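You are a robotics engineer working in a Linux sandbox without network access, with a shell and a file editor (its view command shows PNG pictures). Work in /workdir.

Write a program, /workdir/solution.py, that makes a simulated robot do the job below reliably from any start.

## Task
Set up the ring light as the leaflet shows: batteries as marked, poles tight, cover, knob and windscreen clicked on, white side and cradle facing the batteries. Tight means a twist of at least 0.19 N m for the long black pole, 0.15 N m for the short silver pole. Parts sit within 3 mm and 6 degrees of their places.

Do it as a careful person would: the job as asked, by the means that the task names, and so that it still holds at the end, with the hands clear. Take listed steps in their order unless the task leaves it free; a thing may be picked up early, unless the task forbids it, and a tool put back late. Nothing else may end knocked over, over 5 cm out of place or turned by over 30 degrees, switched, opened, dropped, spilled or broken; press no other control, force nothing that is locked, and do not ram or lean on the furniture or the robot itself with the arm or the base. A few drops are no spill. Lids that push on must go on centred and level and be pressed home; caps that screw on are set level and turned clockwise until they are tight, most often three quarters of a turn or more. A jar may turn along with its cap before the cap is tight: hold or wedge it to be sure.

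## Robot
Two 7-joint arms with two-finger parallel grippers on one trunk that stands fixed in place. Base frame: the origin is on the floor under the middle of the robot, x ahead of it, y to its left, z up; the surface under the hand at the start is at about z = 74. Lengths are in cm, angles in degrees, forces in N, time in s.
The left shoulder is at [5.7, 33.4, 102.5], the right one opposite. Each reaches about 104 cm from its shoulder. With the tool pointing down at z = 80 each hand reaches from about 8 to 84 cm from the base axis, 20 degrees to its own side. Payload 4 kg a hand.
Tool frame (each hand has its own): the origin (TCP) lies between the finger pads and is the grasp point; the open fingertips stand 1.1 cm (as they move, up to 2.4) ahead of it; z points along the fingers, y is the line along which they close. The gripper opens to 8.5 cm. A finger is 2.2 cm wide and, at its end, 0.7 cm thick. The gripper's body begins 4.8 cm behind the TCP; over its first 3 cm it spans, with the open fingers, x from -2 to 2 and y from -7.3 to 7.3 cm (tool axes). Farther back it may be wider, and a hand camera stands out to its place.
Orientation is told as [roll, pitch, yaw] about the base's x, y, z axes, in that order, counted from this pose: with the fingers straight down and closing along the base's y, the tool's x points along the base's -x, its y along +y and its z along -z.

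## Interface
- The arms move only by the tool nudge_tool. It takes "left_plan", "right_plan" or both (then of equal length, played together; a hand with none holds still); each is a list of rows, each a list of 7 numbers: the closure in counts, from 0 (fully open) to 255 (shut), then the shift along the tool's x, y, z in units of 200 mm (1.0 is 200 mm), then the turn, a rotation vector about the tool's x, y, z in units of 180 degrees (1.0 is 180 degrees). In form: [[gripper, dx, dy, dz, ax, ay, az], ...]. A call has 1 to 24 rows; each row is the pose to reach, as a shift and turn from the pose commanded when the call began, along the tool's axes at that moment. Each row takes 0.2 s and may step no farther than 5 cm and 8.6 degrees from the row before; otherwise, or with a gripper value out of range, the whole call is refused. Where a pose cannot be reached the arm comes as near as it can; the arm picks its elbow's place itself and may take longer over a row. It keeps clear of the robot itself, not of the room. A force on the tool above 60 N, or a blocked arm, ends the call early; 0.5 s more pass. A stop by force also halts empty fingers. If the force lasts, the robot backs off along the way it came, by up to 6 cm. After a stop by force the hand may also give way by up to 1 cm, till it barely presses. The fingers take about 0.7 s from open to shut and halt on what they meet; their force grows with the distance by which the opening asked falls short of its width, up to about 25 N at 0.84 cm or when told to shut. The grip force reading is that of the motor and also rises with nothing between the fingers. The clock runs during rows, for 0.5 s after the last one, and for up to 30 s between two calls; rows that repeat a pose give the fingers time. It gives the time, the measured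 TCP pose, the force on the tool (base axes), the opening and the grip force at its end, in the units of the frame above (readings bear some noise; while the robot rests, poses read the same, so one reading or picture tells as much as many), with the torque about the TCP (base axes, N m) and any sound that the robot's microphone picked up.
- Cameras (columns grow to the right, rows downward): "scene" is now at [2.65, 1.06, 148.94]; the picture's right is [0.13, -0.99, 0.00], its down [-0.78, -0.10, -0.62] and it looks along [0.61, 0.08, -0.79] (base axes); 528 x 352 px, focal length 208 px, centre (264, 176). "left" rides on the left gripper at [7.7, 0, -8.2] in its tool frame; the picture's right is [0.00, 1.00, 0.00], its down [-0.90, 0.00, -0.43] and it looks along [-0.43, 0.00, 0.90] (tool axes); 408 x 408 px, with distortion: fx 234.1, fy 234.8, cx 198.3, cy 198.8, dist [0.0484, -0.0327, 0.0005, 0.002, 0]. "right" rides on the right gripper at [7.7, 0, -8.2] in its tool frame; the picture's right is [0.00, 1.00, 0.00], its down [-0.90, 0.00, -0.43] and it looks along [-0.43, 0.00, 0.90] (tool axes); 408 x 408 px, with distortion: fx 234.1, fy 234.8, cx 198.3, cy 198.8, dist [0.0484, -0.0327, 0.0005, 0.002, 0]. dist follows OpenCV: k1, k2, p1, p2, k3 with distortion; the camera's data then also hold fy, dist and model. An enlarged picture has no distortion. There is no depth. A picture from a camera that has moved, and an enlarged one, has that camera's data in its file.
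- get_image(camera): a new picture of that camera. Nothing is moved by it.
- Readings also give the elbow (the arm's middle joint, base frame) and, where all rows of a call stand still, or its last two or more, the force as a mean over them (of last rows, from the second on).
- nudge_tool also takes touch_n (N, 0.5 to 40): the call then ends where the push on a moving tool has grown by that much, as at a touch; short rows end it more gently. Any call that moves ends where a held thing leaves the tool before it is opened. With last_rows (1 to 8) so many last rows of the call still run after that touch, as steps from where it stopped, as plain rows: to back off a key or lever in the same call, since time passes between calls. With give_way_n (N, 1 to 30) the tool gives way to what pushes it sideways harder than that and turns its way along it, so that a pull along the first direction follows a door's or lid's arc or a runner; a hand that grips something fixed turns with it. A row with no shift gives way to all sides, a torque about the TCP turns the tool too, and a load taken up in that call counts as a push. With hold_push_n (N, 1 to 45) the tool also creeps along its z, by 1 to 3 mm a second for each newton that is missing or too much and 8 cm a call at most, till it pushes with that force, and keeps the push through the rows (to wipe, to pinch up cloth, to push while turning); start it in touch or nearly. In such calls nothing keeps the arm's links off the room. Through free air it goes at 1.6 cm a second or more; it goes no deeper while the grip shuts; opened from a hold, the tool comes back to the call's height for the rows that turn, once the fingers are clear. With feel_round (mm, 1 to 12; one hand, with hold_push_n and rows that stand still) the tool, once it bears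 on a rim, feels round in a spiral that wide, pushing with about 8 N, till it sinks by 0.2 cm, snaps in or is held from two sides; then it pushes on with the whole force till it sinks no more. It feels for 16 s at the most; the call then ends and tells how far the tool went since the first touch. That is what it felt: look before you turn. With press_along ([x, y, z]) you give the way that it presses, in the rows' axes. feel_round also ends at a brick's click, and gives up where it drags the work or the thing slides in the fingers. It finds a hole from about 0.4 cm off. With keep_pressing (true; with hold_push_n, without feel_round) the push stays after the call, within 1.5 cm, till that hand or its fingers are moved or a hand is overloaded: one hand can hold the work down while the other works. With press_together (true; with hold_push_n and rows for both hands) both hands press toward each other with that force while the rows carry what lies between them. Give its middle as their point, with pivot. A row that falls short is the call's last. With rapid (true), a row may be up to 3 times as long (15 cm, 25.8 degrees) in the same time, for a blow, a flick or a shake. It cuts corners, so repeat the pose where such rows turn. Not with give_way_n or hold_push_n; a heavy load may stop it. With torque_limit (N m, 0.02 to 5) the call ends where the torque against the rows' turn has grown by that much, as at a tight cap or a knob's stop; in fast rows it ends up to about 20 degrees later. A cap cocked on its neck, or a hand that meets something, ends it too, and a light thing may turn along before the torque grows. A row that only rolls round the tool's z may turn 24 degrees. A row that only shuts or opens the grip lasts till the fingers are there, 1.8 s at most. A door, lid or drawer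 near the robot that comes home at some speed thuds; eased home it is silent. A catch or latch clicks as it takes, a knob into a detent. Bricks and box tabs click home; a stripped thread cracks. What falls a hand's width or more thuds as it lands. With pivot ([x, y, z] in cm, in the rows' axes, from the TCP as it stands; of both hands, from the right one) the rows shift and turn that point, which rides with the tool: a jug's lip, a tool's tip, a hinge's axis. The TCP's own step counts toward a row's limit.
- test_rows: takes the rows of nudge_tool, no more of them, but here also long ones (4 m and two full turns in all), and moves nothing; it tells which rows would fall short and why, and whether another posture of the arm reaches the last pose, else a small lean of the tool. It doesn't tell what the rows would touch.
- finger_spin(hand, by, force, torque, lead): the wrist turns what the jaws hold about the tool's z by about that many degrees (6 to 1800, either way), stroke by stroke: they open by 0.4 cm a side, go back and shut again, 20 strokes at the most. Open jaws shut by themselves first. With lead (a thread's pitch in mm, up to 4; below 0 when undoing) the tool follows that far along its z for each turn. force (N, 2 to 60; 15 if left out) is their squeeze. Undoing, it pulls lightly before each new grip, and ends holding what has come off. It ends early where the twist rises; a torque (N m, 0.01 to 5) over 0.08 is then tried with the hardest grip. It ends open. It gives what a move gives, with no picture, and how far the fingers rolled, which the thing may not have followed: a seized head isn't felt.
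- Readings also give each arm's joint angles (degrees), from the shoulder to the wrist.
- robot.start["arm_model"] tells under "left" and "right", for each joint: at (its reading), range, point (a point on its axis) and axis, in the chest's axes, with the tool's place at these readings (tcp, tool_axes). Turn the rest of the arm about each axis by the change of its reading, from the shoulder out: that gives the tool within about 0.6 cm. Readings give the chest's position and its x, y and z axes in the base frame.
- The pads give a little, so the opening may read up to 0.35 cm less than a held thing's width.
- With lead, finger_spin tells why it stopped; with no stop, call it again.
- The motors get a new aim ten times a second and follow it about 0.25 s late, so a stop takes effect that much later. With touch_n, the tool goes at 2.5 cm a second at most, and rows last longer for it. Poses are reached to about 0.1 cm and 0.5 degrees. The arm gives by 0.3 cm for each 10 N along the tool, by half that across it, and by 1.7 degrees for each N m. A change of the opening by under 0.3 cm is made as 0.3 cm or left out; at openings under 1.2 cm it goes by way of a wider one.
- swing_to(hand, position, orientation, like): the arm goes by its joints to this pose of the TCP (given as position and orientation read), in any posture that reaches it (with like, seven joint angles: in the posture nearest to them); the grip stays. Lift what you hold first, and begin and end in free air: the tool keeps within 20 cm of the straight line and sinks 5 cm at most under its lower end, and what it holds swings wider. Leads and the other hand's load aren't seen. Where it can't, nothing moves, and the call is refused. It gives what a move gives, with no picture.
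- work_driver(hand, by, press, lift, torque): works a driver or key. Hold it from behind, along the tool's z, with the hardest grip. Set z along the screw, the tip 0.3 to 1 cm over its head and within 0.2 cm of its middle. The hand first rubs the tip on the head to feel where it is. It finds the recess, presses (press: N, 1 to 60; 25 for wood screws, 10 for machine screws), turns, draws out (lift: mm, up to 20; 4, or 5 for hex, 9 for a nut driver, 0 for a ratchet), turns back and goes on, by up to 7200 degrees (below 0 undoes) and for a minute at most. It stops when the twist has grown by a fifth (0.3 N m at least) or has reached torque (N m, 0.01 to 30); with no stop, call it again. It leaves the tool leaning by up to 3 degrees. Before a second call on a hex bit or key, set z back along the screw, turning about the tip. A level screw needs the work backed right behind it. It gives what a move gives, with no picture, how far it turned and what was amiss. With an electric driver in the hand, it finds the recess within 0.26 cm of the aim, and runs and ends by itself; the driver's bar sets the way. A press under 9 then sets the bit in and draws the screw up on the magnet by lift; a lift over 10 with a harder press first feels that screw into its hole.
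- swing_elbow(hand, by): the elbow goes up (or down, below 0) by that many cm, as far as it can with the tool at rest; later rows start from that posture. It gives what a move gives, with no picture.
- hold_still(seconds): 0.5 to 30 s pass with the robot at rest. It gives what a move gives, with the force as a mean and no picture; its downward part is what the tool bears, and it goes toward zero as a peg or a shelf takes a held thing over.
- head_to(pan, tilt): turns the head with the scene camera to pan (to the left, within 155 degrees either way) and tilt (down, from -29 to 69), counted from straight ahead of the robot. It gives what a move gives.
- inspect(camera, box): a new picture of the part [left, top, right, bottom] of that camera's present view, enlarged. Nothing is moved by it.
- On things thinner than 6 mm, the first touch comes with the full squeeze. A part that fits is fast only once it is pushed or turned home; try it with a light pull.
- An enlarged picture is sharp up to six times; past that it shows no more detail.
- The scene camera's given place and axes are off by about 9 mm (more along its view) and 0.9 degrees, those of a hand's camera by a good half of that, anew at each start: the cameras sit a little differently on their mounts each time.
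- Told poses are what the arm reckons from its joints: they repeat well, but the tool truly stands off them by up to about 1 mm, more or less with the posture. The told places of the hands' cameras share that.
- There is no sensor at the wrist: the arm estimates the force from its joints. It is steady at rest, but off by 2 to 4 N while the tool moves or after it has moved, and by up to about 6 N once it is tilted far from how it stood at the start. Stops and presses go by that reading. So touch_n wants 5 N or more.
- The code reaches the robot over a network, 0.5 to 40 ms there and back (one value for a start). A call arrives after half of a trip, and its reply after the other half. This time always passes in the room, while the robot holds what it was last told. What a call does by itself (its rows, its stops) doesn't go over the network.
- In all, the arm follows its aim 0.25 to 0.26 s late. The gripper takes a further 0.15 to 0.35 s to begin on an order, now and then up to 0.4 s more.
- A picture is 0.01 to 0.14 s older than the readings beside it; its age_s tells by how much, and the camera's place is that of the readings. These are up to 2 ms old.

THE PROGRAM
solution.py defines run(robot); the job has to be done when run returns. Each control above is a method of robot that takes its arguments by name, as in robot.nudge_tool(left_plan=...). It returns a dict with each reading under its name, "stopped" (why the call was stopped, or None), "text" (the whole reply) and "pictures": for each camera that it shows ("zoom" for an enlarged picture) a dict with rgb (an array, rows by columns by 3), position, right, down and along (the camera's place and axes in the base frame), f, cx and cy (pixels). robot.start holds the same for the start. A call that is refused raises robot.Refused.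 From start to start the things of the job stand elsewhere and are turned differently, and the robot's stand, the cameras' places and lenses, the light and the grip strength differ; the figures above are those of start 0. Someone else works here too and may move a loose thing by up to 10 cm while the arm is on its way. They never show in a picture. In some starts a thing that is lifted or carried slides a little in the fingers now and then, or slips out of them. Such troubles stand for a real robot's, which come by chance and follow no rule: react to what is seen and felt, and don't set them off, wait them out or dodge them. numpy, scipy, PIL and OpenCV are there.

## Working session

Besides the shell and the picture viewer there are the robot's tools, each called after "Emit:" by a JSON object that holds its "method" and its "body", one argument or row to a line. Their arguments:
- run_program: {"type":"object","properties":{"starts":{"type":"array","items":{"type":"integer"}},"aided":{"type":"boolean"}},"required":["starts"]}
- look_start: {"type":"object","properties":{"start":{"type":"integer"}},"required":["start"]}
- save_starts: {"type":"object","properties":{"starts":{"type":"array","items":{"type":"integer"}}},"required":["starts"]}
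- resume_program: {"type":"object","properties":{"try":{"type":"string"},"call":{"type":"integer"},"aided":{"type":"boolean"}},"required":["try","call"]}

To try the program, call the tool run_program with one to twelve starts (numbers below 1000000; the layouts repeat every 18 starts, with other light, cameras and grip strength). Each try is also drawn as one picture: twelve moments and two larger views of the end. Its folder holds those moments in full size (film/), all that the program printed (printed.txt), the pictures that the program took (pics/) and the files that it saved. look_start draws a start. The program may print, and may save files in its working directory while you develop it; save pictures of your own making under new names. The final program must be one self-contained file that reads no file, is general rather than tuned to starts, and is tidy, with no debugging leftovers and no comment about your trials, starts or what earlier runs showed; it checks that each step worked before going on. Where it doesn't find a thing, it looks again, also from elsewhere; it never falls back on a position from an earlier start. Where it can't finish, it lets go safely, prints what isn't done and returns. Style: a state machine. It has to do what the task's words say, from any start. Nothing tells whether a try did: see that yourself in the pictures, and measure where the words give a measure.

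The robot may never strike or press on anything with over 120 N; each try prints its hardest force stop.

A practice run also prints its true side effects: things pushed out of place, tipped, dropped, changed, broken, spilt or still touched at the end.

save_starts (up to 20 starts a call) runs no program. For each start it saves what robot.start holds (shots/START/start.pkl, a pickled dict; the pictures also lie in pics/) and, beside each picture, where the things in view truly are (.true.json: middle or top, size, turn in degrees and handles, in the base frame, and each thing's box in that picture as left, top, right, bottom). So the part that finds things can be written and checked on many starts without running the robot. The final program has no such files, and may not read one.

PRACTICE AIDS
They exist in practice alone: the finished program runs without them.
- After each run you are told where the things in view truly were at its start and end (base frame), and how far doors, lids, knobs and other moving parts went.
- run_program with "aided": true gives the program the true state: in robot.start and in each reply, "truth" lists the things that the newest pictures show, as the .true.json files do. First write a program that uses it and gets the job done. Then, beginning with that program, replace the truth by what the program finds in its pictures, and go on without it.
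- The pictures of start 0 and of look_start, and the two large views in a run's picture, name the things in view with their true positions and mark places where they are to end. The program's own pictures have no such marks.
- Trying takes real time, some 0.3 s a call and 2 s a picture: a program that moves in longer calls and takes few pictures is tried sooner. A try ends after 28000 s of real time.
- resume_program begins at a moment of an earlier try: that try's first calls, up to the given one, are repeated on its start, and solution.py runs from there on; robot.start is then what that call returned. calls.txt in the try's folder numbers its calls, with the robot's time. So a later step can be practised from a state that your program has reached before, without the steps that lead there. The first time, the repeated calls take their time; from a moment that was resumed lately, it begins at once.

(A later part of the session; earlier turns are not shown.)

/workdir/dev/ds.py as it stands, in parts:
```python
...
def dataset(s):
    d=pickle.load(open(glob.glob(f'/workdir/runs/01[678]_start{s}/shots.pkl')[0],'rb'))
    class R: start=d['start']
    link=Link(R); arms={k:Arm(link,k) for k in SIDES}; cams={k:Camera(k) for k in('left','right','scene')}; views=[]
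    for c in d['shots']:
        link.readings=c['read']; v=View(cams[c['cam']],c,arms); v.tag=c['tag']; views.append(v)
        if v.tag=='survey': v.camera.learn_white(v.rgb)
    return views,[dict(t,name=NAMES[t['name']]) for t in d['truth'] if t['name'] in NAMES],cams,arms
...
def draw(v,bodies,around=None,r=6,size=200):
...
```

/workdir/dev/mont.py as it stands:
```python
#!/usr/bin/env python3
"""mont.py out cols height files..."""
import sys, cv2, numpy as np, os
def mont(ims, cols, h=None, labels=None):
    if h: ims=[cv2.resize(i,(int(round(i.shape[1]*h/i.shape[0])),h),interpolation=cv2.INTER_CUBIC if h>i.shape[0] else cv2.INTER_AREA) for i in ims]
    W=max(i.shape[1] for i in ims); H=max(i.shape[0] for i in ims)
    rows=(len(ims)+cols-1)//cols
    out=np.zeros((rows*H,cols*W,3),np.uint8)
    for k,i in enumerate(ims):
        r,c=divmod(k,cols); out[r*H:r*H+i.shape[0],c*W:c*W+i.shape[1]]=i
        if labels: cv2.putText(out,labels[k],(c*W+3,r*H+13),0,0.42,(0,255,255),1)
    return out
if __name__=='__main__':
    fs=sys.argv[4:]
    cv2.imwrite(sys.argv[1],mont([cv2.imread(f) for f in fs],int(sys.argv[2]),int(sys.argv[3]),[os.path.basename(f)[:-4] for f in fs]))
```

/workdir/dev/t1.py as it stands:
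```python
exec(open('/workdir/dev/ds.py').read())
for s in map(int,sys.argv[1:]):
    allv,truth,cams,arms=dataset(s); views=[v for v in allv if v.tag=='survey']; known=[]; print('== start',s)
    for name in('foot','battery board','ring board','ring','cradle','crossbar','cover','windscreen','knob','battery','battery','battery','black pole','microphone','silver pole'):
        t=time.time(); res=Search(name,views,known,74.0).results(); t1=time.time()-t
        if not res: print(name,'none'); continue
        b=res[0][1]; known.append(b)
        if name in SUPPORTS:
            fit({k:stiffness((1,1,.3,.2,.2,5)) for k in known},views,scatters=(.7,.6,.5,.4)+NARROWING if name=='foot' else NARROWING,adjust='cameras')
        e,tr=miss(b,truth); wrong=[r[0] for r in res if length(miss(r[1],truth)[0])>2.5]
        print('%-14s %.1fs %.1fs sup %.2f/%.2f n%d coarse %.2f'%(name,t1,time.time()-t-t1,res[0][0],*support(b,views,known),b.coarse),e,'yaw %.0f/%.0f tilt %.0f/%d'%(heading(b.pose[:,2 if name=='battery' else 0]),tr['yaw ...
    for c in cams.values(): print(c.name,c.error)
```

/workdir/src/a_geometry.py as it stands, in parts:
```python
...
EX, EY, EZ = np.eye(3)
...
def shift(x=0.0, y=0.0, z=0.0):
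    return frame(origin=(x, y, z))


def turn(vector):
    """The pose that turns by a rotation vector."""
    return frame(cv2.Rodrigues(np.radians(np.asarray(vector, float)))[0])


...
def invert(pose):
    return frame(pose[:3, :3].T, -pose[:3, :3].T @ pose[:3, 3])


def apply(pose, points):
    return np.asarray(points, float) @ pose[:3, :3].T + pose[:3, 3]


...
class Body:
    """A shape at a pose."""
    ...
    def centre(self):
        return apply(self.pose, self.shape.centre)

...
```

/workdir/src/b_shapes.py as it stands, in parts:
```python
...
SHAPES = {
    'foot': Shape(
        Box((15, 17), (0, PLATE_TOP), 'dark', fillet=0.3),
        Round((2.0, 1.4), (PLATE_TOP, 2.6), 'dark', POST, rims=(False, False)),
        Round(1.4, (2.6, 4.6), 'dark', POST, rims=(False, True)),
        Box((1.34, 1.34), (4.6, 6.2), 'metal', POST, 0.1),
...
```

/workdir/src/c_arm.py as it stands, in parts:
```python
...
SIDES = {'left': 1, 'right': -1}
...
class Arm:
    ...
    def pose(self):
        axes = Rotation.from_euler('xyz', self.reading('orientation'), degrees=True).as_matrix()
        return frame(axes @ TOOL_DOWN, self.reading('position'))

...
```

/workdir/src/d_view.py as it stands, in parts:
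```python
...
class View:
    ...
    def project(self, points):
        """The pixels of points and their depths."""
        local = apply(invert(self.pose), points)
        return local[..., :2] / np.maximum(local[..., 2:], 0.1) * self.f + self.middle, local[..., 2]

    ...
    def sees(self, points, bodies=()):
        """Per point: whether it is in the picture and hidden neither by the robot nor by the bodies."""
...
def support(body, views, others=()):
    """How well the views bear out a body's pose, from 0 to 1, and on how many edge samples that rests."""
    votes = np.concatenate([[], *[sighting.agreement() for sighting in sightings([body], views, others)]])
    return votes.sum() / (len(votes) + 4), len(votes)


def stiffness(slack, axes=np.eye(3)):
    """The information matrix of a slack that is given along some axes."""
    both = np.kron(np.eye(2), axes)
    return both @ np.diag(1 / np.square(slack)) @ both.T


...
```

View /workdir/start0/pics/000_scene.png

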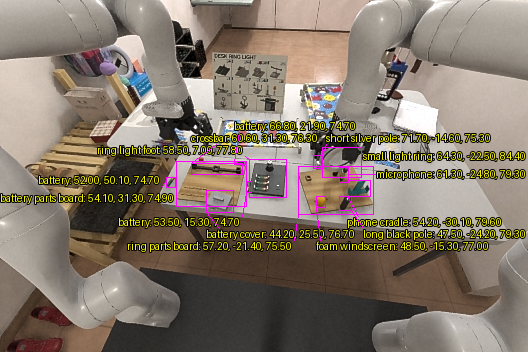

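```bash
cd /workdir && cat > dev/sv.py <<'E'
exec(open('/workdir/dev/ds.py').read())
s=int(sys.argv[1]); allv,truth,cams,arms=dataset(s); views=[v for v in allv if v.tag=='survey']
print([(v.camera.name,v.rgb.shape,round(v.f)) for v in allv])
cv2.imwrite('v/a.png',mont([cv2.resize(v.rgb[:,:,::-1],(380,380)) for v in views],5))
for t in truth: print({k:v for k,v in t.items() if k!='box'})
E
python dev/sv.py 18
```

```text
[('left', (408, 408, 3), 233), ('right', (408, 408, 3), 233), ('left', (408, 408, 3), 233), ('left', (408, 408, 3), 233), ('left', (408, 408, 3), 233), ('left', (408, 408, 3), 233), ('left', (408, 408, 3), 233), ('right', (408, 408, 3), 233), ('right', (408, 408, 3), 233), ('right', (408, 408, 3), 233), ('right', (408, 408, 3), 233), ('right', (408, 408, 3), 233), ('scene', (352, 528, 3), 692), ('scene', (352, 528, 3), 725), ('scene', (352, 528, 3), 1341), ('left', (408, 408, 3), 1117), ('right', (408, 408, 3), 1041), ('scene', (352, 528, 3), 1552), ('left', (408, 408, 3), 1408), ('right', (408, 408, 3), 1256), ('scene', (352, 528, 3), 1552), ('left', (408, 408, 3), 1422), ('right', (408, 408, 3), 1410), ('scene', (352, 528, 3), 1560), ('left', (408, 408, 3), 1406), ('right', (408, 408, 3), 1415), ('left', (408, 408, 3), 438), ('right', (408, 408, 3), 438)]
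{'name': 'foot', 'centre': [58.5, 7.0, 77.8], 'size': [15.0, 17.0, 7.6], 'yaw': -90.0, 'tilt': 0, 'foot_top_z': [74.0, 81.6]}
{'name': 'crossbar', 'centre': [60.6, 31.3, 76.3], 'size': [23.1, 2.8, 2.4], 'yaw': -90.0, 'tilt': 0, 'foot_top_z': [75.1, 77.5]}
{'name': 'ring', 'centre': [64.3, -22.5, 84.4], 'size': [16.0, 2.3, 18.6], 'yaw': -74.0, 'tilt': 0, 'foot_top_z': [75.1, 93.7]}
{'name': 'cradle', 'centre': [54.2, -30.1, 79.6], 'size': [8.0, 2.2, 9.0], 'yaw': -74.0, 'tilt': 0, 'foot_top_z': [75.1, 84.1]}
{'name': 'microphone', 'centre': [61.3, -24.8, 79.3], 'size': [2.1, 2.1, 8.4], 'yaw': 111.0, 'tilt': 0, 'foot_top_z': [75.1, 83.5]}
{'name': 'battery', 'centre': [53.5, 15.3, 74.7], 'size': [5.0, 1.4, 1.4], 'yaw': -180.0, 'tilt': 99, 'foot_top_z': [73.9, 75.5]}
{'name': 'battery', 'centre': [52.0, 50.1, 74.7], 'size': [5.0, 1.4, 1.4], 'yaw': -11.0, 'tilt': 18, 'foot_top_z': [73.8, 75.6]}
{'name': 'battery', 'centre': [66.8, 21.9, 74.7], 'size': [5.0, 1.4, 1.4], 'yaw': 95.0, 'tilt': 135, 'foot_top_z': [73.7, 75.7]}
{'name': 'cover', 'centre': [44.2, 25.5, 76.7], 'size': [6.8, 8.7, 3.2], 'yaw': 168.0, 'tilt': 0, 'foot_top_z': [75.1, 78.3]}
{'name': 'knob', 'centre': [66.1, 40.4, 75.4], 'size': [2.5, 2.5, 1.8], 'yaw': -6.0, 'tilt': 29, 'foot_top_z': [73.9, 76.8]}
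{'name': 'black pole', 'centre': [47.5, -24.2, 79.3], 'size': [2.6, 2.6, 8.4], 'yaw': 108.0, 'tilt': 0, 'foot_top_z': [75.1, 83.5]}
{'name': 'silver pole', 'centre': [71.7, -14.6, 75.3], 'size': [2.6, 2.6, 7.0], 'yaw': -72.0, 'tilt': 90, 'foot_top_z': [73.7, 76.9]}
{'name': 'windscreen', 'centre': [48.5, -15.3, 77.0], 'size': [3.5, 3.5, 3.8], 'yaw': 147.0, 'tilt': 0, 'foot_top_z': [75.1, 78.9]}
{'name': 'battery board', 'centre': [54.1, 31.3, 74.9], 'size': [26.0, 21.0, 1.9], 'yaw': -90.0, 'tilt': 0, 'foot_top_z': [74.0, 75.9]}
{'name': 'ring board', 'centre': [57.2, -21.4, 75.5], 'size': [26.0, 21.0, 3.1], 'yaw': -74.0, 'tilt': 0, 'foot_top_z': [74.0, 77.1]}
```

View /workdir/v/a.png

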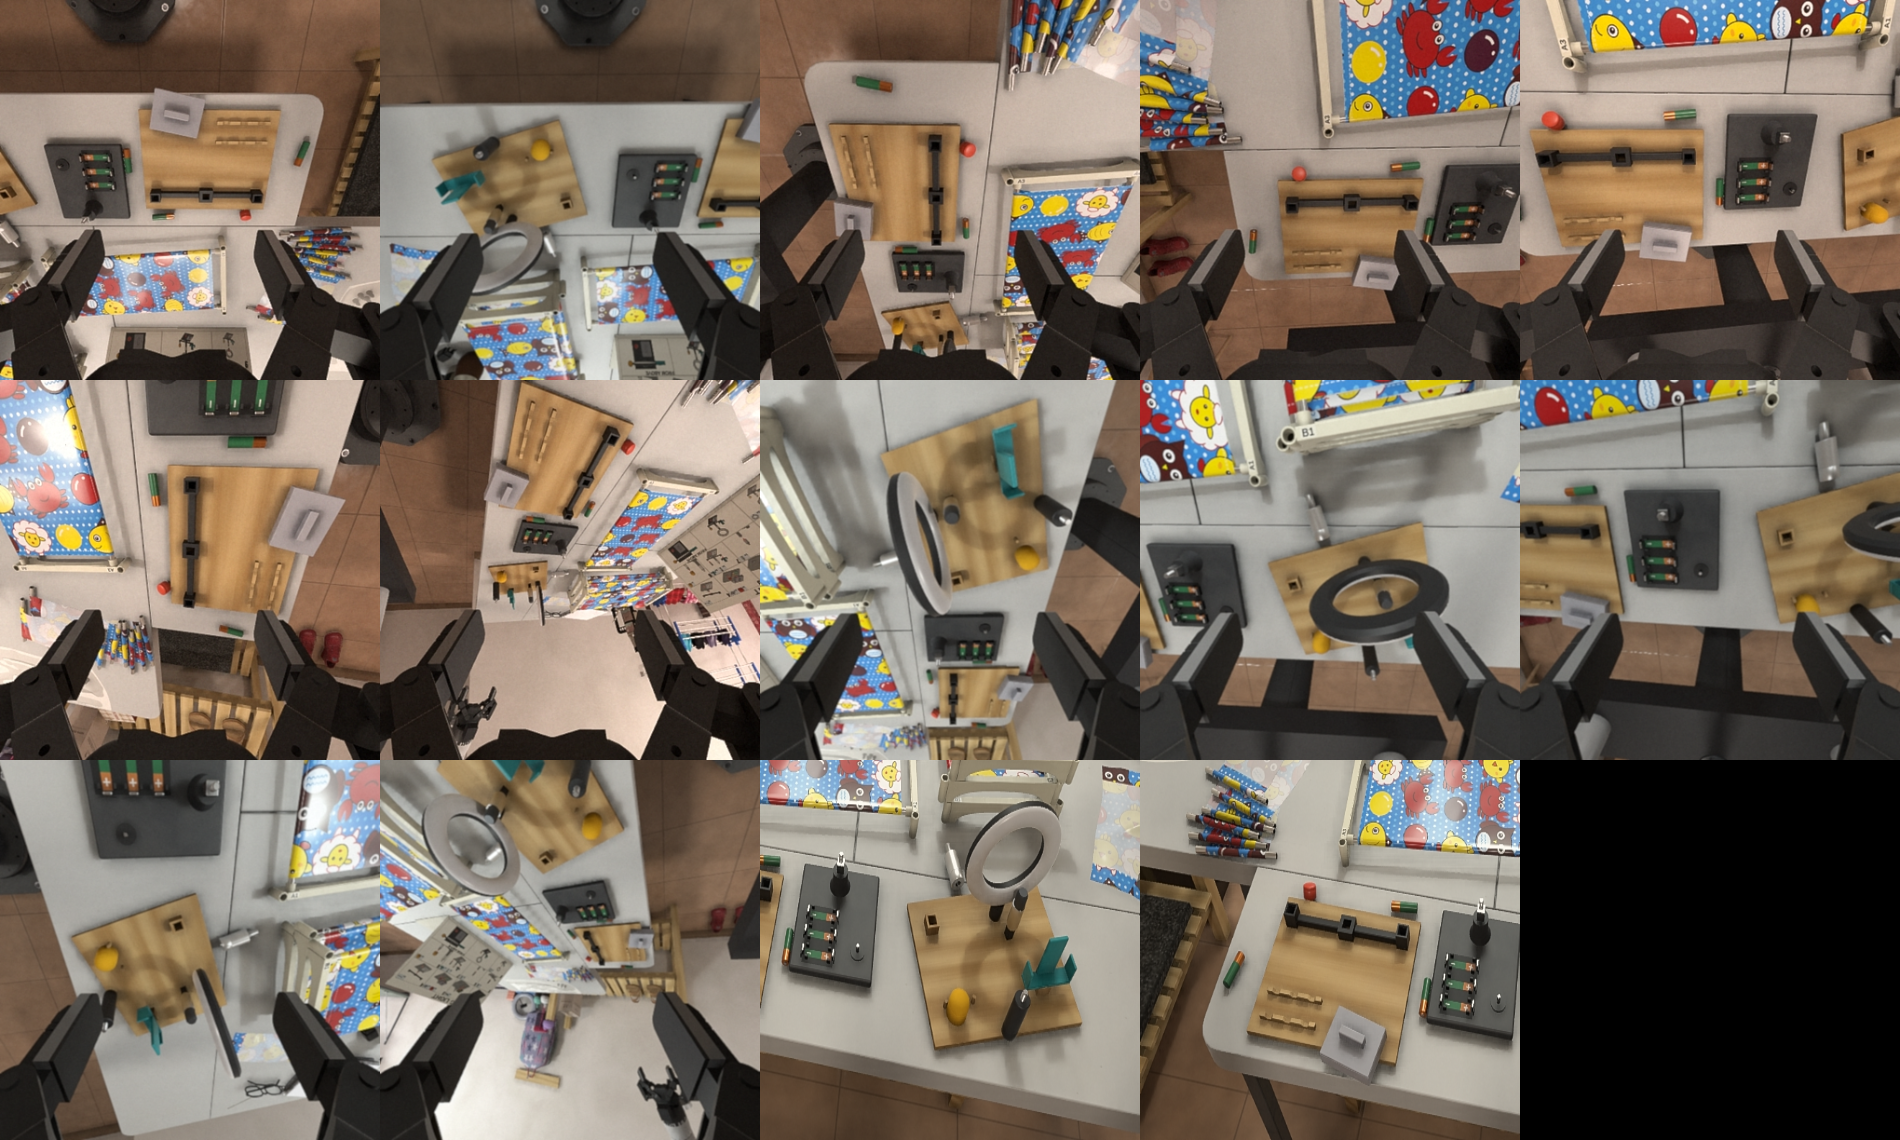

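```bash
cd /workdir && (python dev/t1.py 18 19 20 21 22 23 24 25 26 > v/t1a.txt 2>&1 & python dev/t1.py 27 28 29 30 31 32 33 34 35 > v/t1b.txt 2>&1; wait); cat v/t1a.txt v/t1b.txt | grep -E "==|BAD|none|Error" | cut -c1-150
```

```text
== start 18
microphone     3.5s 0.0s sup 0.62/0.62 n152 coarse 0.36 [ 27.79 -45.42  -4.32] yaw 59/111 tilt 89/0 wrong [0.62] BAD
== start 19
windscreen     1.4s 0.0s sup 0.42/0.42 n398 coarse 0.43 [ 0.14  0.42 -0.52] yaw 52/51 tilt 93/0 wrong [0.27] BAD
== start 20
battery        1.0s 0.0s sup 0.25/0.25 n405 coarse 0.22 [ 0.34 -0.9   0.23] yaw -29/3 tilt 73/2 wrong [0.09] BAD
== start 21
== start 22
windscreen     1.2s 0.0s sup 0.45/0.45 n438 coarse 0.42 [-0.11  0.42 -0.4 ] yaw 21/107 tilt 92/0 wrong [] BAD
== start 23
battery board  1.4s 0.2s sup 0.44/0.49 n998 coarse 0.44 [-0.39 -0.03 -0.03] yaw -89/-90 tilt 0/0 wrong [0.34] BAD
== start 24
windscreen     2.2s 0.0s sup 0.45/0.45 n374 coarse 0.44 [ 0.01  0.38 -0.39] yaw 77/-82 tilt 96/0 wrong [0.2] BAD
silver pole    3.5s 0.0s sup 0.55/0.55 n490 coarse 0.51 [ 5.44 58.81  0.02] yaw 49/106 tilt 92/90 wrong [0.55] BAD
== start 25
silver pole    3.1s 0.0s sup 0.55/0.55 n539 coarse 0.54 [25.72  8.56 -3.11] yaw 5/122 tilt 90/0 wrong [0.55] BAD
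== start 26
ring           4.5s 0.0s sup 0.46/0.46 n371 coarse 0.34 [ 0.03 -0.62 -0.62] yaw -92/-93 tilt 0/0 wrong [0.33] BAD
cradle         1.5s 0.0s sup 0.40/0.40 n431 coarse 0.32 [-0.19 -0.22 -0.24] yaw -92/-93 tilt 0/0 wrong [0.25] BAD
windscreen     1.4s 0.0s sup 0.38/0.38 n228 coarse 0.41 [-0.07 -0.27 -0.5 ] yaw 159/-3 tilt 87/0 wrong [] BAD
== start 27
windscreen     2.3s 0.0s sup 0.37/0.37 n446 coarse 0.36 [ 0.18  0.3  -0.51] yaw 32/-51 tilt 93/0 wrong [] BAD
== start 28
windscreen     1.1s 0.0s sup 0.41/0.41 n379 coarse 0.36 [-0.1  -0.63 -0.55] yaw -57/-22 tilt 95/0 wrong [0.27] BAD
battery        1.0s 0.0s sup 0.25/0.25 n496 coarse 0.24 [-0.71 -0.24  0.92] yaw -63/-91 tilt 117/18 wrong [] BAD
== start 29
windscreen     1.7s 0.0s sup 0.43/0.43 n360 coarse 0.42 [ 0.07 -0.5  -0.55] yaw -84/-24 tilt 99/0 wrong [0.2] BAD
silver pole    3.2s 0.0s sup 0.58/0.58 n412 coarse 0.56 [ 5.97 71.01 -2.24] yaw 179/-167 tilt 88/0 wrong [0.58] BAD
== start 30
foot           3.4s 0.3s sup 0.48/0.78 n3386 coarse 0.64 [-0.05 -0.1   0.34] yaw -90/-90 tilt 0/0 wrong [0.32] BAD
cover          2.7s 0.0s sup 0.41/0.41 n765 coarse 0.36 [-0.02  0.01 -0.67] yaw -81/100 tilt 175/11 wrong [0.3] BAD
== start 31
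== start 32
battery board  1.6s 0.3s sup 0.45/0.47 n1282 coarse 0.46 [-0.64  0.19 -0.03] yaw -92/-91 tilt 1/0 wrong [0.39] BAD
== start 33
foot           3.6s 0.3s sup 0.42/0.63 n3266 coarse 0.59 [ 0.07  0.25 -0.62] yaw -91/-90 tilt 0/0 wrong [0.32] BAD
battery board  1.6s 0.4s sup 0.39/0.42 n1253 coarse 0.42 [ 0.35  0.21 -0.51] yaw -91/-91 tilt 0/0 wrong [0.33] BAD
ring board     1.9s 0.4s sup 0.28/0.33 n1697 coarse 0.34 [-0.02 -0.04 -0.38] yaw -83/-83 tilt 0/0 wrong [0.21] BAD
crossbar       2.7s 0.0s sup 0.51/0.51 n1155 coarse 0.47 [ 0.12 -0.18 -0.74] yaw 86/86 tilt 4/0 wrong [0.42] BAD
cover          2.0s 0.0s sup 0.37/0.37 n891 coarse 0.38 [ 0.09  0.07 -0.49] yaw -9/-9 tilt 2/0 wrong [0.21] BAD
windscreen     1.0s 0.0s sup 0.34/0.34 n422 coarse 0.36 [-0.07  0.01 -0.6 ] yaw 33/107 tilt 86/90 wrong [0.27] BAD
knob           0.9s 0.0s sup 0.47/0.47 n274 coarse 0.45 [ 0.11  0.21 -0.66] yaw -12/-93 tilt 30/32 wrong [] BAD
battery        1.2s 0.0s sup 0.42/0.42 n459 coarse 0.43 [ 0.05  0.1  -0.68] yaw 113/113 tilt 92/18 wrong [] BAD
battery        0.6s 0.0s sup 0.31/0.31 n281 coarse 0.27 [ 0.04 -0.26  0.7 ] yaw -126/-130 tilt 62/18 wrong [] BAD
black pole     1.5s 0.0s sup 0.60/0.60 n443 coarse 0.43 [ 0.   -0.11 -0.48] yaw -121/16 tilt 91/90 wrong [0.45] BAD
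microphone     3.8s 0.0s sup 0.52/0.52 n660 coarse 0.41 [-0.09  0.11 -0.55] yaw -4/10 tilt 1/0 wrong [0.41] BAD
silver pole    3.1s 0.0s sup 0.56/0.56 n362 coarse 0.51 [16.39 76.16 -3.56] yaw -162/-10 tilt 86/0 wrong [0.56] BAD
== start 34
== start 35
battery board  1.5s 0.2s sup 0.50/0.53 n1351 coarse 0.51 [-0.41 -0.1  -0.01] yaw -79/-80 tilt 0/0 wrong [0.4] BAD
ring           4.7s 0.0s sup 0.30/0.30 n785 coarse 0.25 [ 6.93 -0.98 -0.96] yaw -85/-96 tilt 0/0 wrong [0.3] BAD
windscreen     1.1s 0.0s sup 0.38/0.38 n364 coarse 0.40 [ 0.88 -0.23  0.07] yaw 95/86 tilt 89/0 wrong [] BAD
black pole     1.7s 0.0s sup 0.52/0.52 n309 coarse 0.34 [-0.85 -1.47 -0.29] yaw 18/-100 tilt 87/90 wrong [0.3] BAD
silver pole    3.1s 0.0s sup 0.55/0.55 n473 coarse 0.53 [ 6.06 64.32 -0.09] yaw 180/-90 tilt 78/90 wrong [0.55] BAD
```

```bash
cd /workdir && cat >> dev/ds.py <<'E'
def true_body(t):
    b=Body(t['name'],SHAPES[t['name']]); R=turn(t['yaw']*EZ); b.pose=shift(*(np.array(t['centre'])-apply(R,b.shape.centre)))@R
    if t['name'] in SUPPORTS: b.pose[2,3]=74
    return b
E
cat > dev/t2.py <<'E'
exec(open('/workdir/dev/ds.py').read())
for s in map(int,sys.argv[1:]):
    allv,truth,cams,arms=dataset(s); views=[v for v in allv if v.tag=='survey']
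    known=[true_body(t) for t in truth if t['name'] in SUPPORTS]; p0=[k.pose.copy() for k in known]
    pads={v:v.pads for v in allv}
    for v in views: v.pads=None
    for r in range(2): fit({k:stiffness((1,1,.005,.01,.01,5)) for k in known},views,scatters=(.7,.6,.5,.4)*(1-r)+NARROWING,adjust='cameras')
    print(s,'sup',np.array([support(k,views,known)[0] for k in known]),'foot',known[0].pose[:3,3]-p0[0][:3,3],'off',np.std([v.offset for v in views],axis=0))
    for n in SIDES:
        out=[]
        for tag in('survey','pads'):
            v=[v for v in allv if v.camera.name==n and v.tag==tag][-1 if tag=='pads' else 1]; v.pads=pads[v]; T=v.pads.pose.copy()
            fit({v.pads:stiffness((1,1,1,.01,.01,.01))},[v],scatters=(.2,.15,.1,.07,.05,.03,.02)); out.append((invert(T)@v.pads.pose)[:3,3])
        print('    ',n[0],cams[n].error,*out,round(allv[0].f,1))
E
python dev/t2.py 18 19 20 21 22 23 30 33 35
```

```text
18 sup [0.75 0.53 0.35] foot [-0.04  0.02 -0.  ] off [0.02 0.02 0.01 0.05 0.07 0.03]
     l [ 0.25 -0.22 -0.67  0.33 -0.03 -0.15] [ 0.15 -0.08 -0.06] [ 0.08 -0.11 -0.07] 233.3
     r [-0.09  0.06  0.79  0.41 -0.08  0.54] [ 0.07 -0.03 -0.14] [ 0.09 -0.02 -0.16] 233.3
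19 sup [0.8  0.41 0.56] foot [-0.03  0.   -0.  ] off [0.01 0.01 0.01 0.04 0.04 0.02]
     l [ 0.09  0.16  0.02 -0.03 -0.08 -0.  ] [ 0.05 -0.01 -0.12] [-0.   -0.04 -0.4 ] 233.3
     r [-0.44  0.1   0.36  0.13 -0.22  0.  ] [ 0.04 -0.03 -0.13] [ 0.07 -0.03 -0.17] 233.3
20 sup [0.75 0.37 0.49] foot [ 0.01 -0.02 -0.01] off [0.01 0.01 0.01 0.03 0.04 0.02]
     l [ 0.15  0.04 -0.41 -0.1   0.18  0.03] [ 0.11 -0.   -0.19] [ 0.09 -0.03 -0.16] 233.3
     r [ 0.06  0.01 -0.43 -0.71  0.23  0.48] [ 0.13  0.03 -0.16] [ 0.03  0.04 -0.11] 233.3
21 sup [0.78 0.36 0.56] foot [ 0.05 -0.04 -0.  ] off [0.01 0.01 0.01 0.03 0.03 0.03]
     l [-0.11 -0.09 -0.1   0.38  0.23 -0.3 ] [ 0.09  0.04 -0.09] [ 0.04  0.03 -0.25] 233.3
     r [-0.41 -0.05  0.54  0.14 -0.41 -0.17] [ 0.04 -0.02 -0.11] [ 0.06 -0.01 -0.11] 233.3
22 sup [0.82 0.4  0.5 ] foot [-0.07  0.01 -0.  ] off [0.02 0.01 0.01 0.03 0.06 0.02]
     l [ 0.29  0.06  0.41 -0.04  0.13  0.16] [-0.   -0.   -0.09] [-0.01 -0.   -0.29] 233.3
     r [ 0.34 -0.42 -0.35 -0.15 -0.56  0.08] [ 0.09  0.01 -0.08] [ 0.15  0.03 -0.29] 233.3
23 sup [0.73 0.52 0.36] foot [-0.07 -0.01 -0.  ] off [0.02 0.02 0.01 0.09 0.06 0.04]
     l [ 0.19 -0.03 -0.27 -0.17 -0.08  0.45] [ 0.13 -0.04 -0.11] [ 0.11 -0.01 -0.45] 233.3
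     r [-0.02  0.63 -0.98  0.22 -0.35  0.04] [ 0.    0.02 -0.17] [ 0.03  0.01 -0.05] 233.3
30 sup [0.81 0.41 0.6 ] foot [ 0.06 -0.03 -0.  ] off [0.01 0.01 0.01 0.03 0.02 0.02]
     l [-0.15 -0.44  0.8   0.38  0.08  0.37] [ 0.09  0.04 -0.13] [ 0.08  0.04 -0.4 ] 233.3
     r [ 0.2   0.53 -0.02 -0.08 -0.4  -0.09] [ 0.16  0.04 -0.09] [ 0.12  0.04 -0.3 ] 233.3
33 sup [0.81 0.39 0.57] foot [-0.01 -0.   -0.  ] off [0.01 0.01 0.01 0.02 0.03 0.01]
     l [ 0.73 -0.68 -0.56  0.01  0.37 -0.49] [ 0.09  0.01 -0.13] [ 0.11 -0.   -0.55] 233.3
     r [-0.14 -0.14  0.    0.06  0.41  0.03] [ 0.05 -0.05 -0.16] [ 0.12 -0.04 -0.26] 233.3
35 sup [0.78 0.41 0.57] foot [ 0.05 -0.05  0.  ] off [0.01 0.01 0.01 0.02 0.03 0.06]
     l [-0.22 -0.21 -0.17 -0.12 -0.64  0.55] [ 0.14  0.   -0.25] [ 0.06  0.01 -0.53] 233.3
     r [-0.57 -0.03 -0.81 -0.29 -0.01 -0.32] [ 0.11  0.01 -0.11] [ 0.15 -0.01 -0.38] 233.3
```

```bash
cd /workdir && cat > dev/t2.py <<'E'
exec(open('/workdir/dev/ds.py').read())
for s in map(int,sys.argv[1:]):
    allv,truth,cams,arms=dataset(s); views=[v for v in allv if v.tag in('survey','foot')]
    known=[true_body(t) for t in truth if t['name'] in SUPPORTS]; p0=[k.pose.copy() for k in known]
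    for v in views: v.pads=None
    for r in range(2): fit({k:stiffness((1,1,.005 if r==0 else 1,.01,.01,5)) for k in known},views,scatters=(.7,.6,.5,.4)*(1-r)+NARROWING,adjust='cameras')
    print(s,'sup',np.array([support(k,views,known)[0] for k in known]),*[k.pose[:3,3]-p[:3,3] for k,p in zip(known,p0)])
E
python dev/t2.py $(seq 18 35)
cat > dev/t3.py <<'E'
exec(open('/workdir/dev/ds.py').read())
ims=[]
for s in map(int,sys.argv[2:]):
    allv,truth,cams,arms=dataset(s); views=[v for v in allv if v.tag in('survey','foot')]
    known=[true_body(t) for t in truth if t['name'] in SUPPORTS]
    for v in views: v.pads=None
    for r in range(2): fit({k:stiffness((1,1,.005,.01,.01,5)) for k in known},views,scatters=(.7,.6,.5,.4)*(1-r)+NARROWING,adjust='cameras')
    t=[t for t in truth if t['name']==sys.argv[1]][0]; b=true_body(t); print(t)
    vs=[v for v in allv if v.sees(b.centre[None])[0] and v.tag!='pads']
    vs=sorted(vs,key=lambda v:-v.f/v.project(b.centre)[1])[:8]
    ims+=[draw(v,[b] if t['tilt']==0 else [],b.centre,b.shape.radius*1.2) for v in vs]+[np.zeros((200,200,3),np.uint8)]*(8-len(vs))
cv2.imwrite('v/a.png',mont(ims,8))
E
python dev/t3.py windscreen 19 22 23 30 35
```

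```text
18 sup [0.75 0.53 0.36] [-0.06  0.03  0.24] [0.  0.1 0.3] [-0.17 -0.1   0.28]
19 sup [0.8  0.41 0.56] [-0.02 -0.   -0.1 ] [-0.08 -0.02 -0.05] [-0.04  0.03 -0.06]
20 sup [0.74 0.36 0.49] [ 0.01 -0.02 -0.03] [-0.1  -0.08  0.07] [0.05 0.1  0.06]
21 sup [0.78 0.36 0.56] [ 0.06 -0.04 -0.08] [-0.09 -0.11 -0.05] [ 0.04  0.06 -0.06]
22 sup [0.82 0.4  0.5 ] [-0.08 -0.    0.1 ] [-0.18  0.    0.14] [-0.01  0.08  0.11]
23 sup [0.73 0.52 0.35] [-0.05 -0.01 -0.22] [-0.07  0.04 -0.2 ] [-0.21 -0.06 -0.17]
24 sup [0.81 0.4  0.58] [ 0.08 -0.02 -0.07] [-0.08 -0.08 -0.01] [ 0.09  0.09 -0.02]
25 sup [0.81 0.38 0.56] [-0.   -0.08 -0.05] [-0.18 -0.13  0.01] [0.08 0.02 0.  ]
26 sup [0.8  0.57 0.42] [-0.04 -0.02 -0.05] [ 0.05  0.07 -0.02] [-0.12 -0.08 -0.04]
27 sup [0.76 0.5  0.37] [ 0.02 -0.07 -0.06] [-0.01  0.02 -0.06] [-0.04 -0.15 -0.04]
28 sup [0.78 0.58 0.37] [ 0.04 -0.   -0.13] [ 0.08  0.06 -0.06] [-0.07 -0.12 -0.1 ]
29 sup [0.74 0.38 0.55] [ 0.   -0.01 -0.1 ] [-0.11 -0.09 -0.1 ] [ 0.11  0.01 -0.07]
30 sup [0.81 0.41 0.59] [ 0.07 -0.03 -0.12] [ 0.01 -0.05 -0.07] [ 0.03  0.01 -0.05]
31 sup [0.76 0.36 0.52] [ 0.05 -0.02 -0.02] [-0.03 -0.09 -0.01] [-0.09  0.02 -0.08]
32 sup [0.78 0.37 0.49] [0.05 0.08 0.02] [-0.07  0.07  0.08] [0.03 0.18 0.09]
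33 sup [0.81 0.38 0.57] [-0.01 -0.01 -0.01] [-0.05 -0.08  0.05] [0.04 0.11 0.04]
34 sup [0.79 0.39 0.58] [ 0.07 -0.03 -0.09] [ 0.02 -0.06 -0.06] [ 0.07  0.08 -0.04]
35 sup [0.78 0.41 0.57] [ 0.05 -0.06 -0.05] [-0.02 -0.17 -0.02] [-0.07 -0.   -0.07]
{'name': 'windscreen', 'centre': [55.7, -23.3, 77.0], 'size': [3.5, 3.5, 3.8], 'yaw': 51.0, 'tilt': 0, 'foot_top_z': [75.1, 78.9]}
{'name': 'windscreen', 'centre': [55.8, -19.1, 77.0], 'size': [3.5, 3.5, 3.8], 'yaw': 107.0, 'tilt': 0, 'foot_top_z': [75.1, 78.9]}
{'name': 'windscreen', 'centre': [75.0, -11.6, 75.7], 'size': [3.5, 3.5, 3.8], 'yaw': -143.0, 'tilt': 90, 'foot_top_z': [73.4, 77.9]}
{'name': 'windscreen', 'centre': [75.3, -8.9, 75.7], 'size': [3.5, 3.5, 3.8], 'yaw': 82.0, 'tilt': 90, 'foot_top_z': [73.4, 77.9]}
{'name': 'windscreen', 'centre': [66.9, -22.7, 77.0], 'size': [3.5, 3.5, 3.8], 'yaw': 86.0, 'tilt': 0, 'foot_top_z': [75.1, 78.9]}
```

View /workdir/v/a.png

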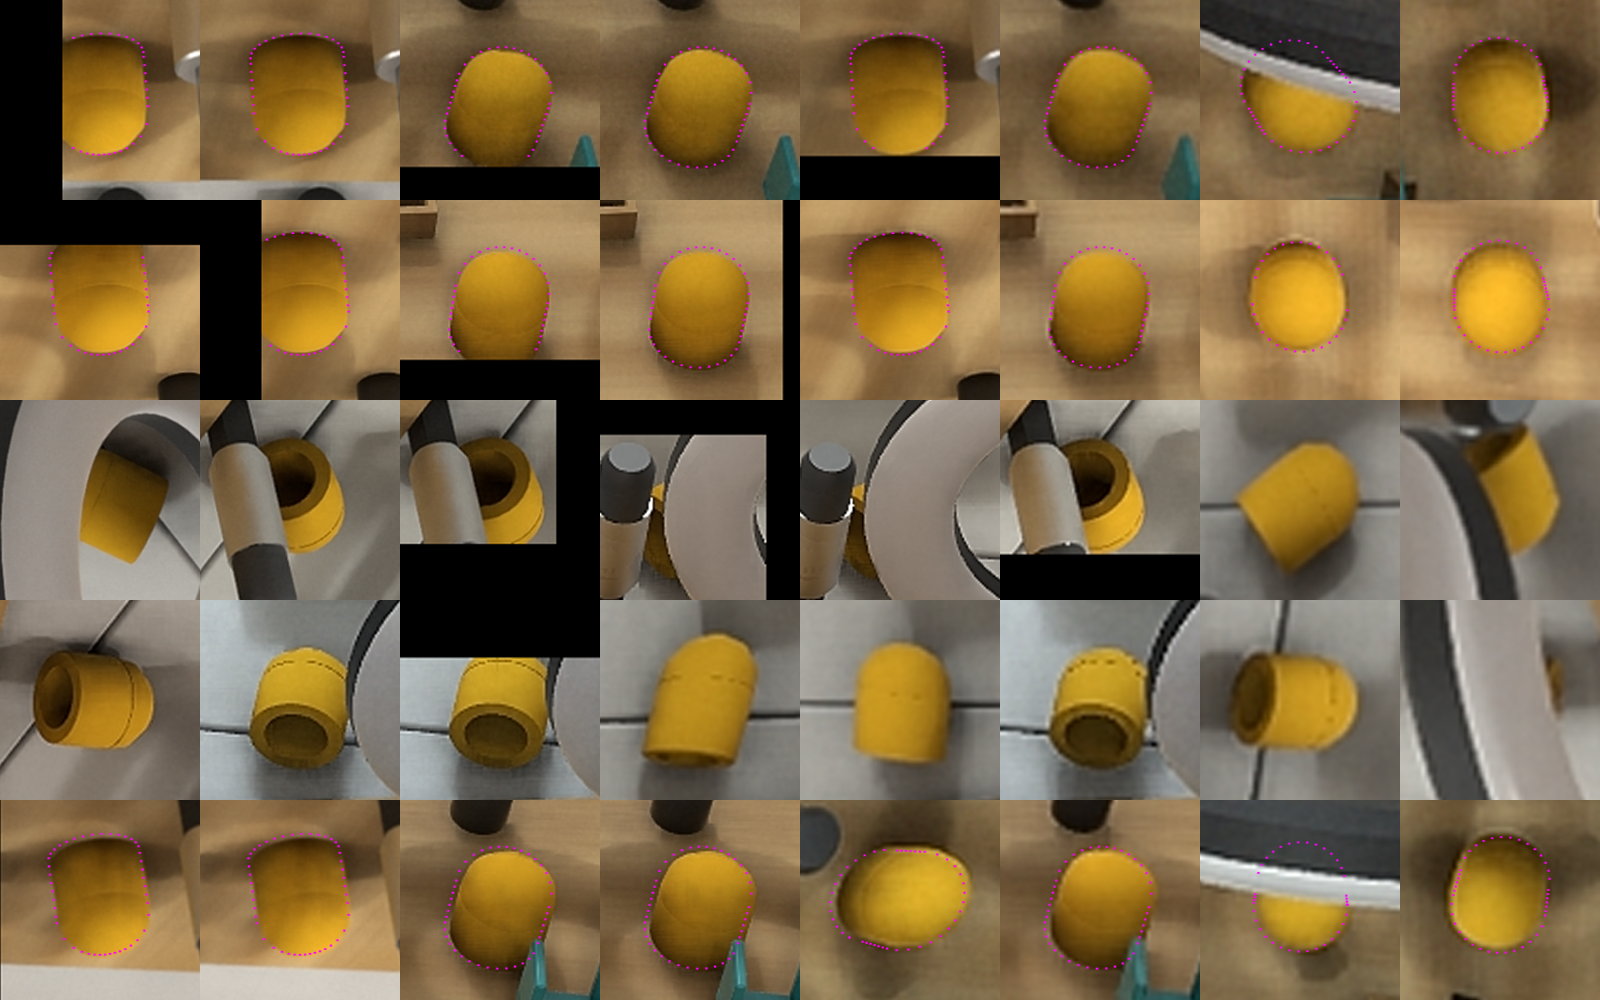

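```bash
cd /workdir && sed -i 's/\[:8\]/[:5]/; s/(8-len(vs))/(5-len(vs))/; s/mont(ims,8)/mont(ims,10,160)/' dev/t3.py && python dev/t3.py knob 18 20 22 25 27 30 33 35 | cut -c1-120 && cp v/a.png v/b.png && python dev/t3.py "silver pole" 24 25 29 33 35 23 | cut -c1-120 && python -c "
import cv2,numpy as np
cv2.imwrite('v/a.png',np.vstack([cv2.imread('v/b.png'),cv2.imread('v/a.png')]))"
```

```text
{'name': 'knob', 'centre': [66.1, 40.4, 75.4], 'size': [2.5, 2.5, 1.8], 'yaw': -6.0, 'tilt': 29, 'foot_top_z': [73.9, 76
{'name': 'knob', 'centre': [54.4, 16.8, 75.2], 'size': [2.5, 2.5, 1.8], 'yaw': 16.0, 'tilt': 90, 'foot_top_z': [73.6, 76
{'name': 'knob', 'centre': [58.1, 26.8, 76.0], 'size': [2.5, 2.5, 1.8], 'yaw': -58.0, 'tilt': 0, 'foot_top_z': [75.1, 76
{'name': 'knob', 'centre': [60.5, 30.7, 75.3], 'size': [2.5, 2.5, 1.8], 'yaw': 30.0, 'tilt': 31, 'foot_top_z': [73.8, 76
{'name': 'knob', 'centre': [49.1, 38.0, 74.9], 'size': [2.5, 2.5, 1.8], 'yaw': 156.0, 'tilt': 0, 'foot_top_z': [74.0, 75
{'name': 'knob', 'centre': [59.1, 50.6, 75.2], 'size': [2.5, 2.5, 1.8], 'yaw': -18.0, 'tilt': 88, 'foot_top_z': [73.5, 7
{'name': 'knob', 'centre': [44.1, 18.9, 75.4], 'size': [2.5, 2.5, 1.8], 'yaw': -93.0, 'tilt': 32, 'foot_top_z': [73.9, 7
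{'name': 'knob', 'centre': [54.5, 32.5, 75.2], 'size': [2.5, 2.5, 1.8], 'yaw': -75.0, 'tilt': 90, 'foot_top_z': [73.6, 7
{'name': 'silver pole', 'centre': [78.9, -20.4, 75.3], 'size': [2.6, 2.6, 7.0], 'yaw': 106.0, 'tilt': 90, 'foot_top_z': 
{'name': 'silver pole', 'centre': [55.8, -42.7, 78.6], 'size': [2.6, 2.6, 7.0], 'yaw': 122.0, 'tilt': 0, 'foot_top_z': [
{'name': 'silver pole', 'centre': [82.1, -23.4, 77.5], 'size': [2.6, 2.6, 7.0], 'yaw': -167.0, 'tilt': 0, 'foot_top_z': 
{'name': 'silver pole', 'centre': [58.6, -24.3, 78.6], 'size': [2.6, 2.6, 7.0], 'yaw': -10.0, 'tilt': 0, 'foot_top_z': [
{'name': 'silver pole', 'centre': [80.4, -27.9, 75.3], 'size': [2.6, 2.6, 7.0], 'yaw': -90.0, 'tilt': 90, 'foot_top_z': 
{'name': 'silver pole', 'centre': [58.8, 3.8, 76.7], 'size': [2.6, 2.6, 7.0], 'yaw': -13.0, 'tilt': 63, 'foot_top_z': [7
```

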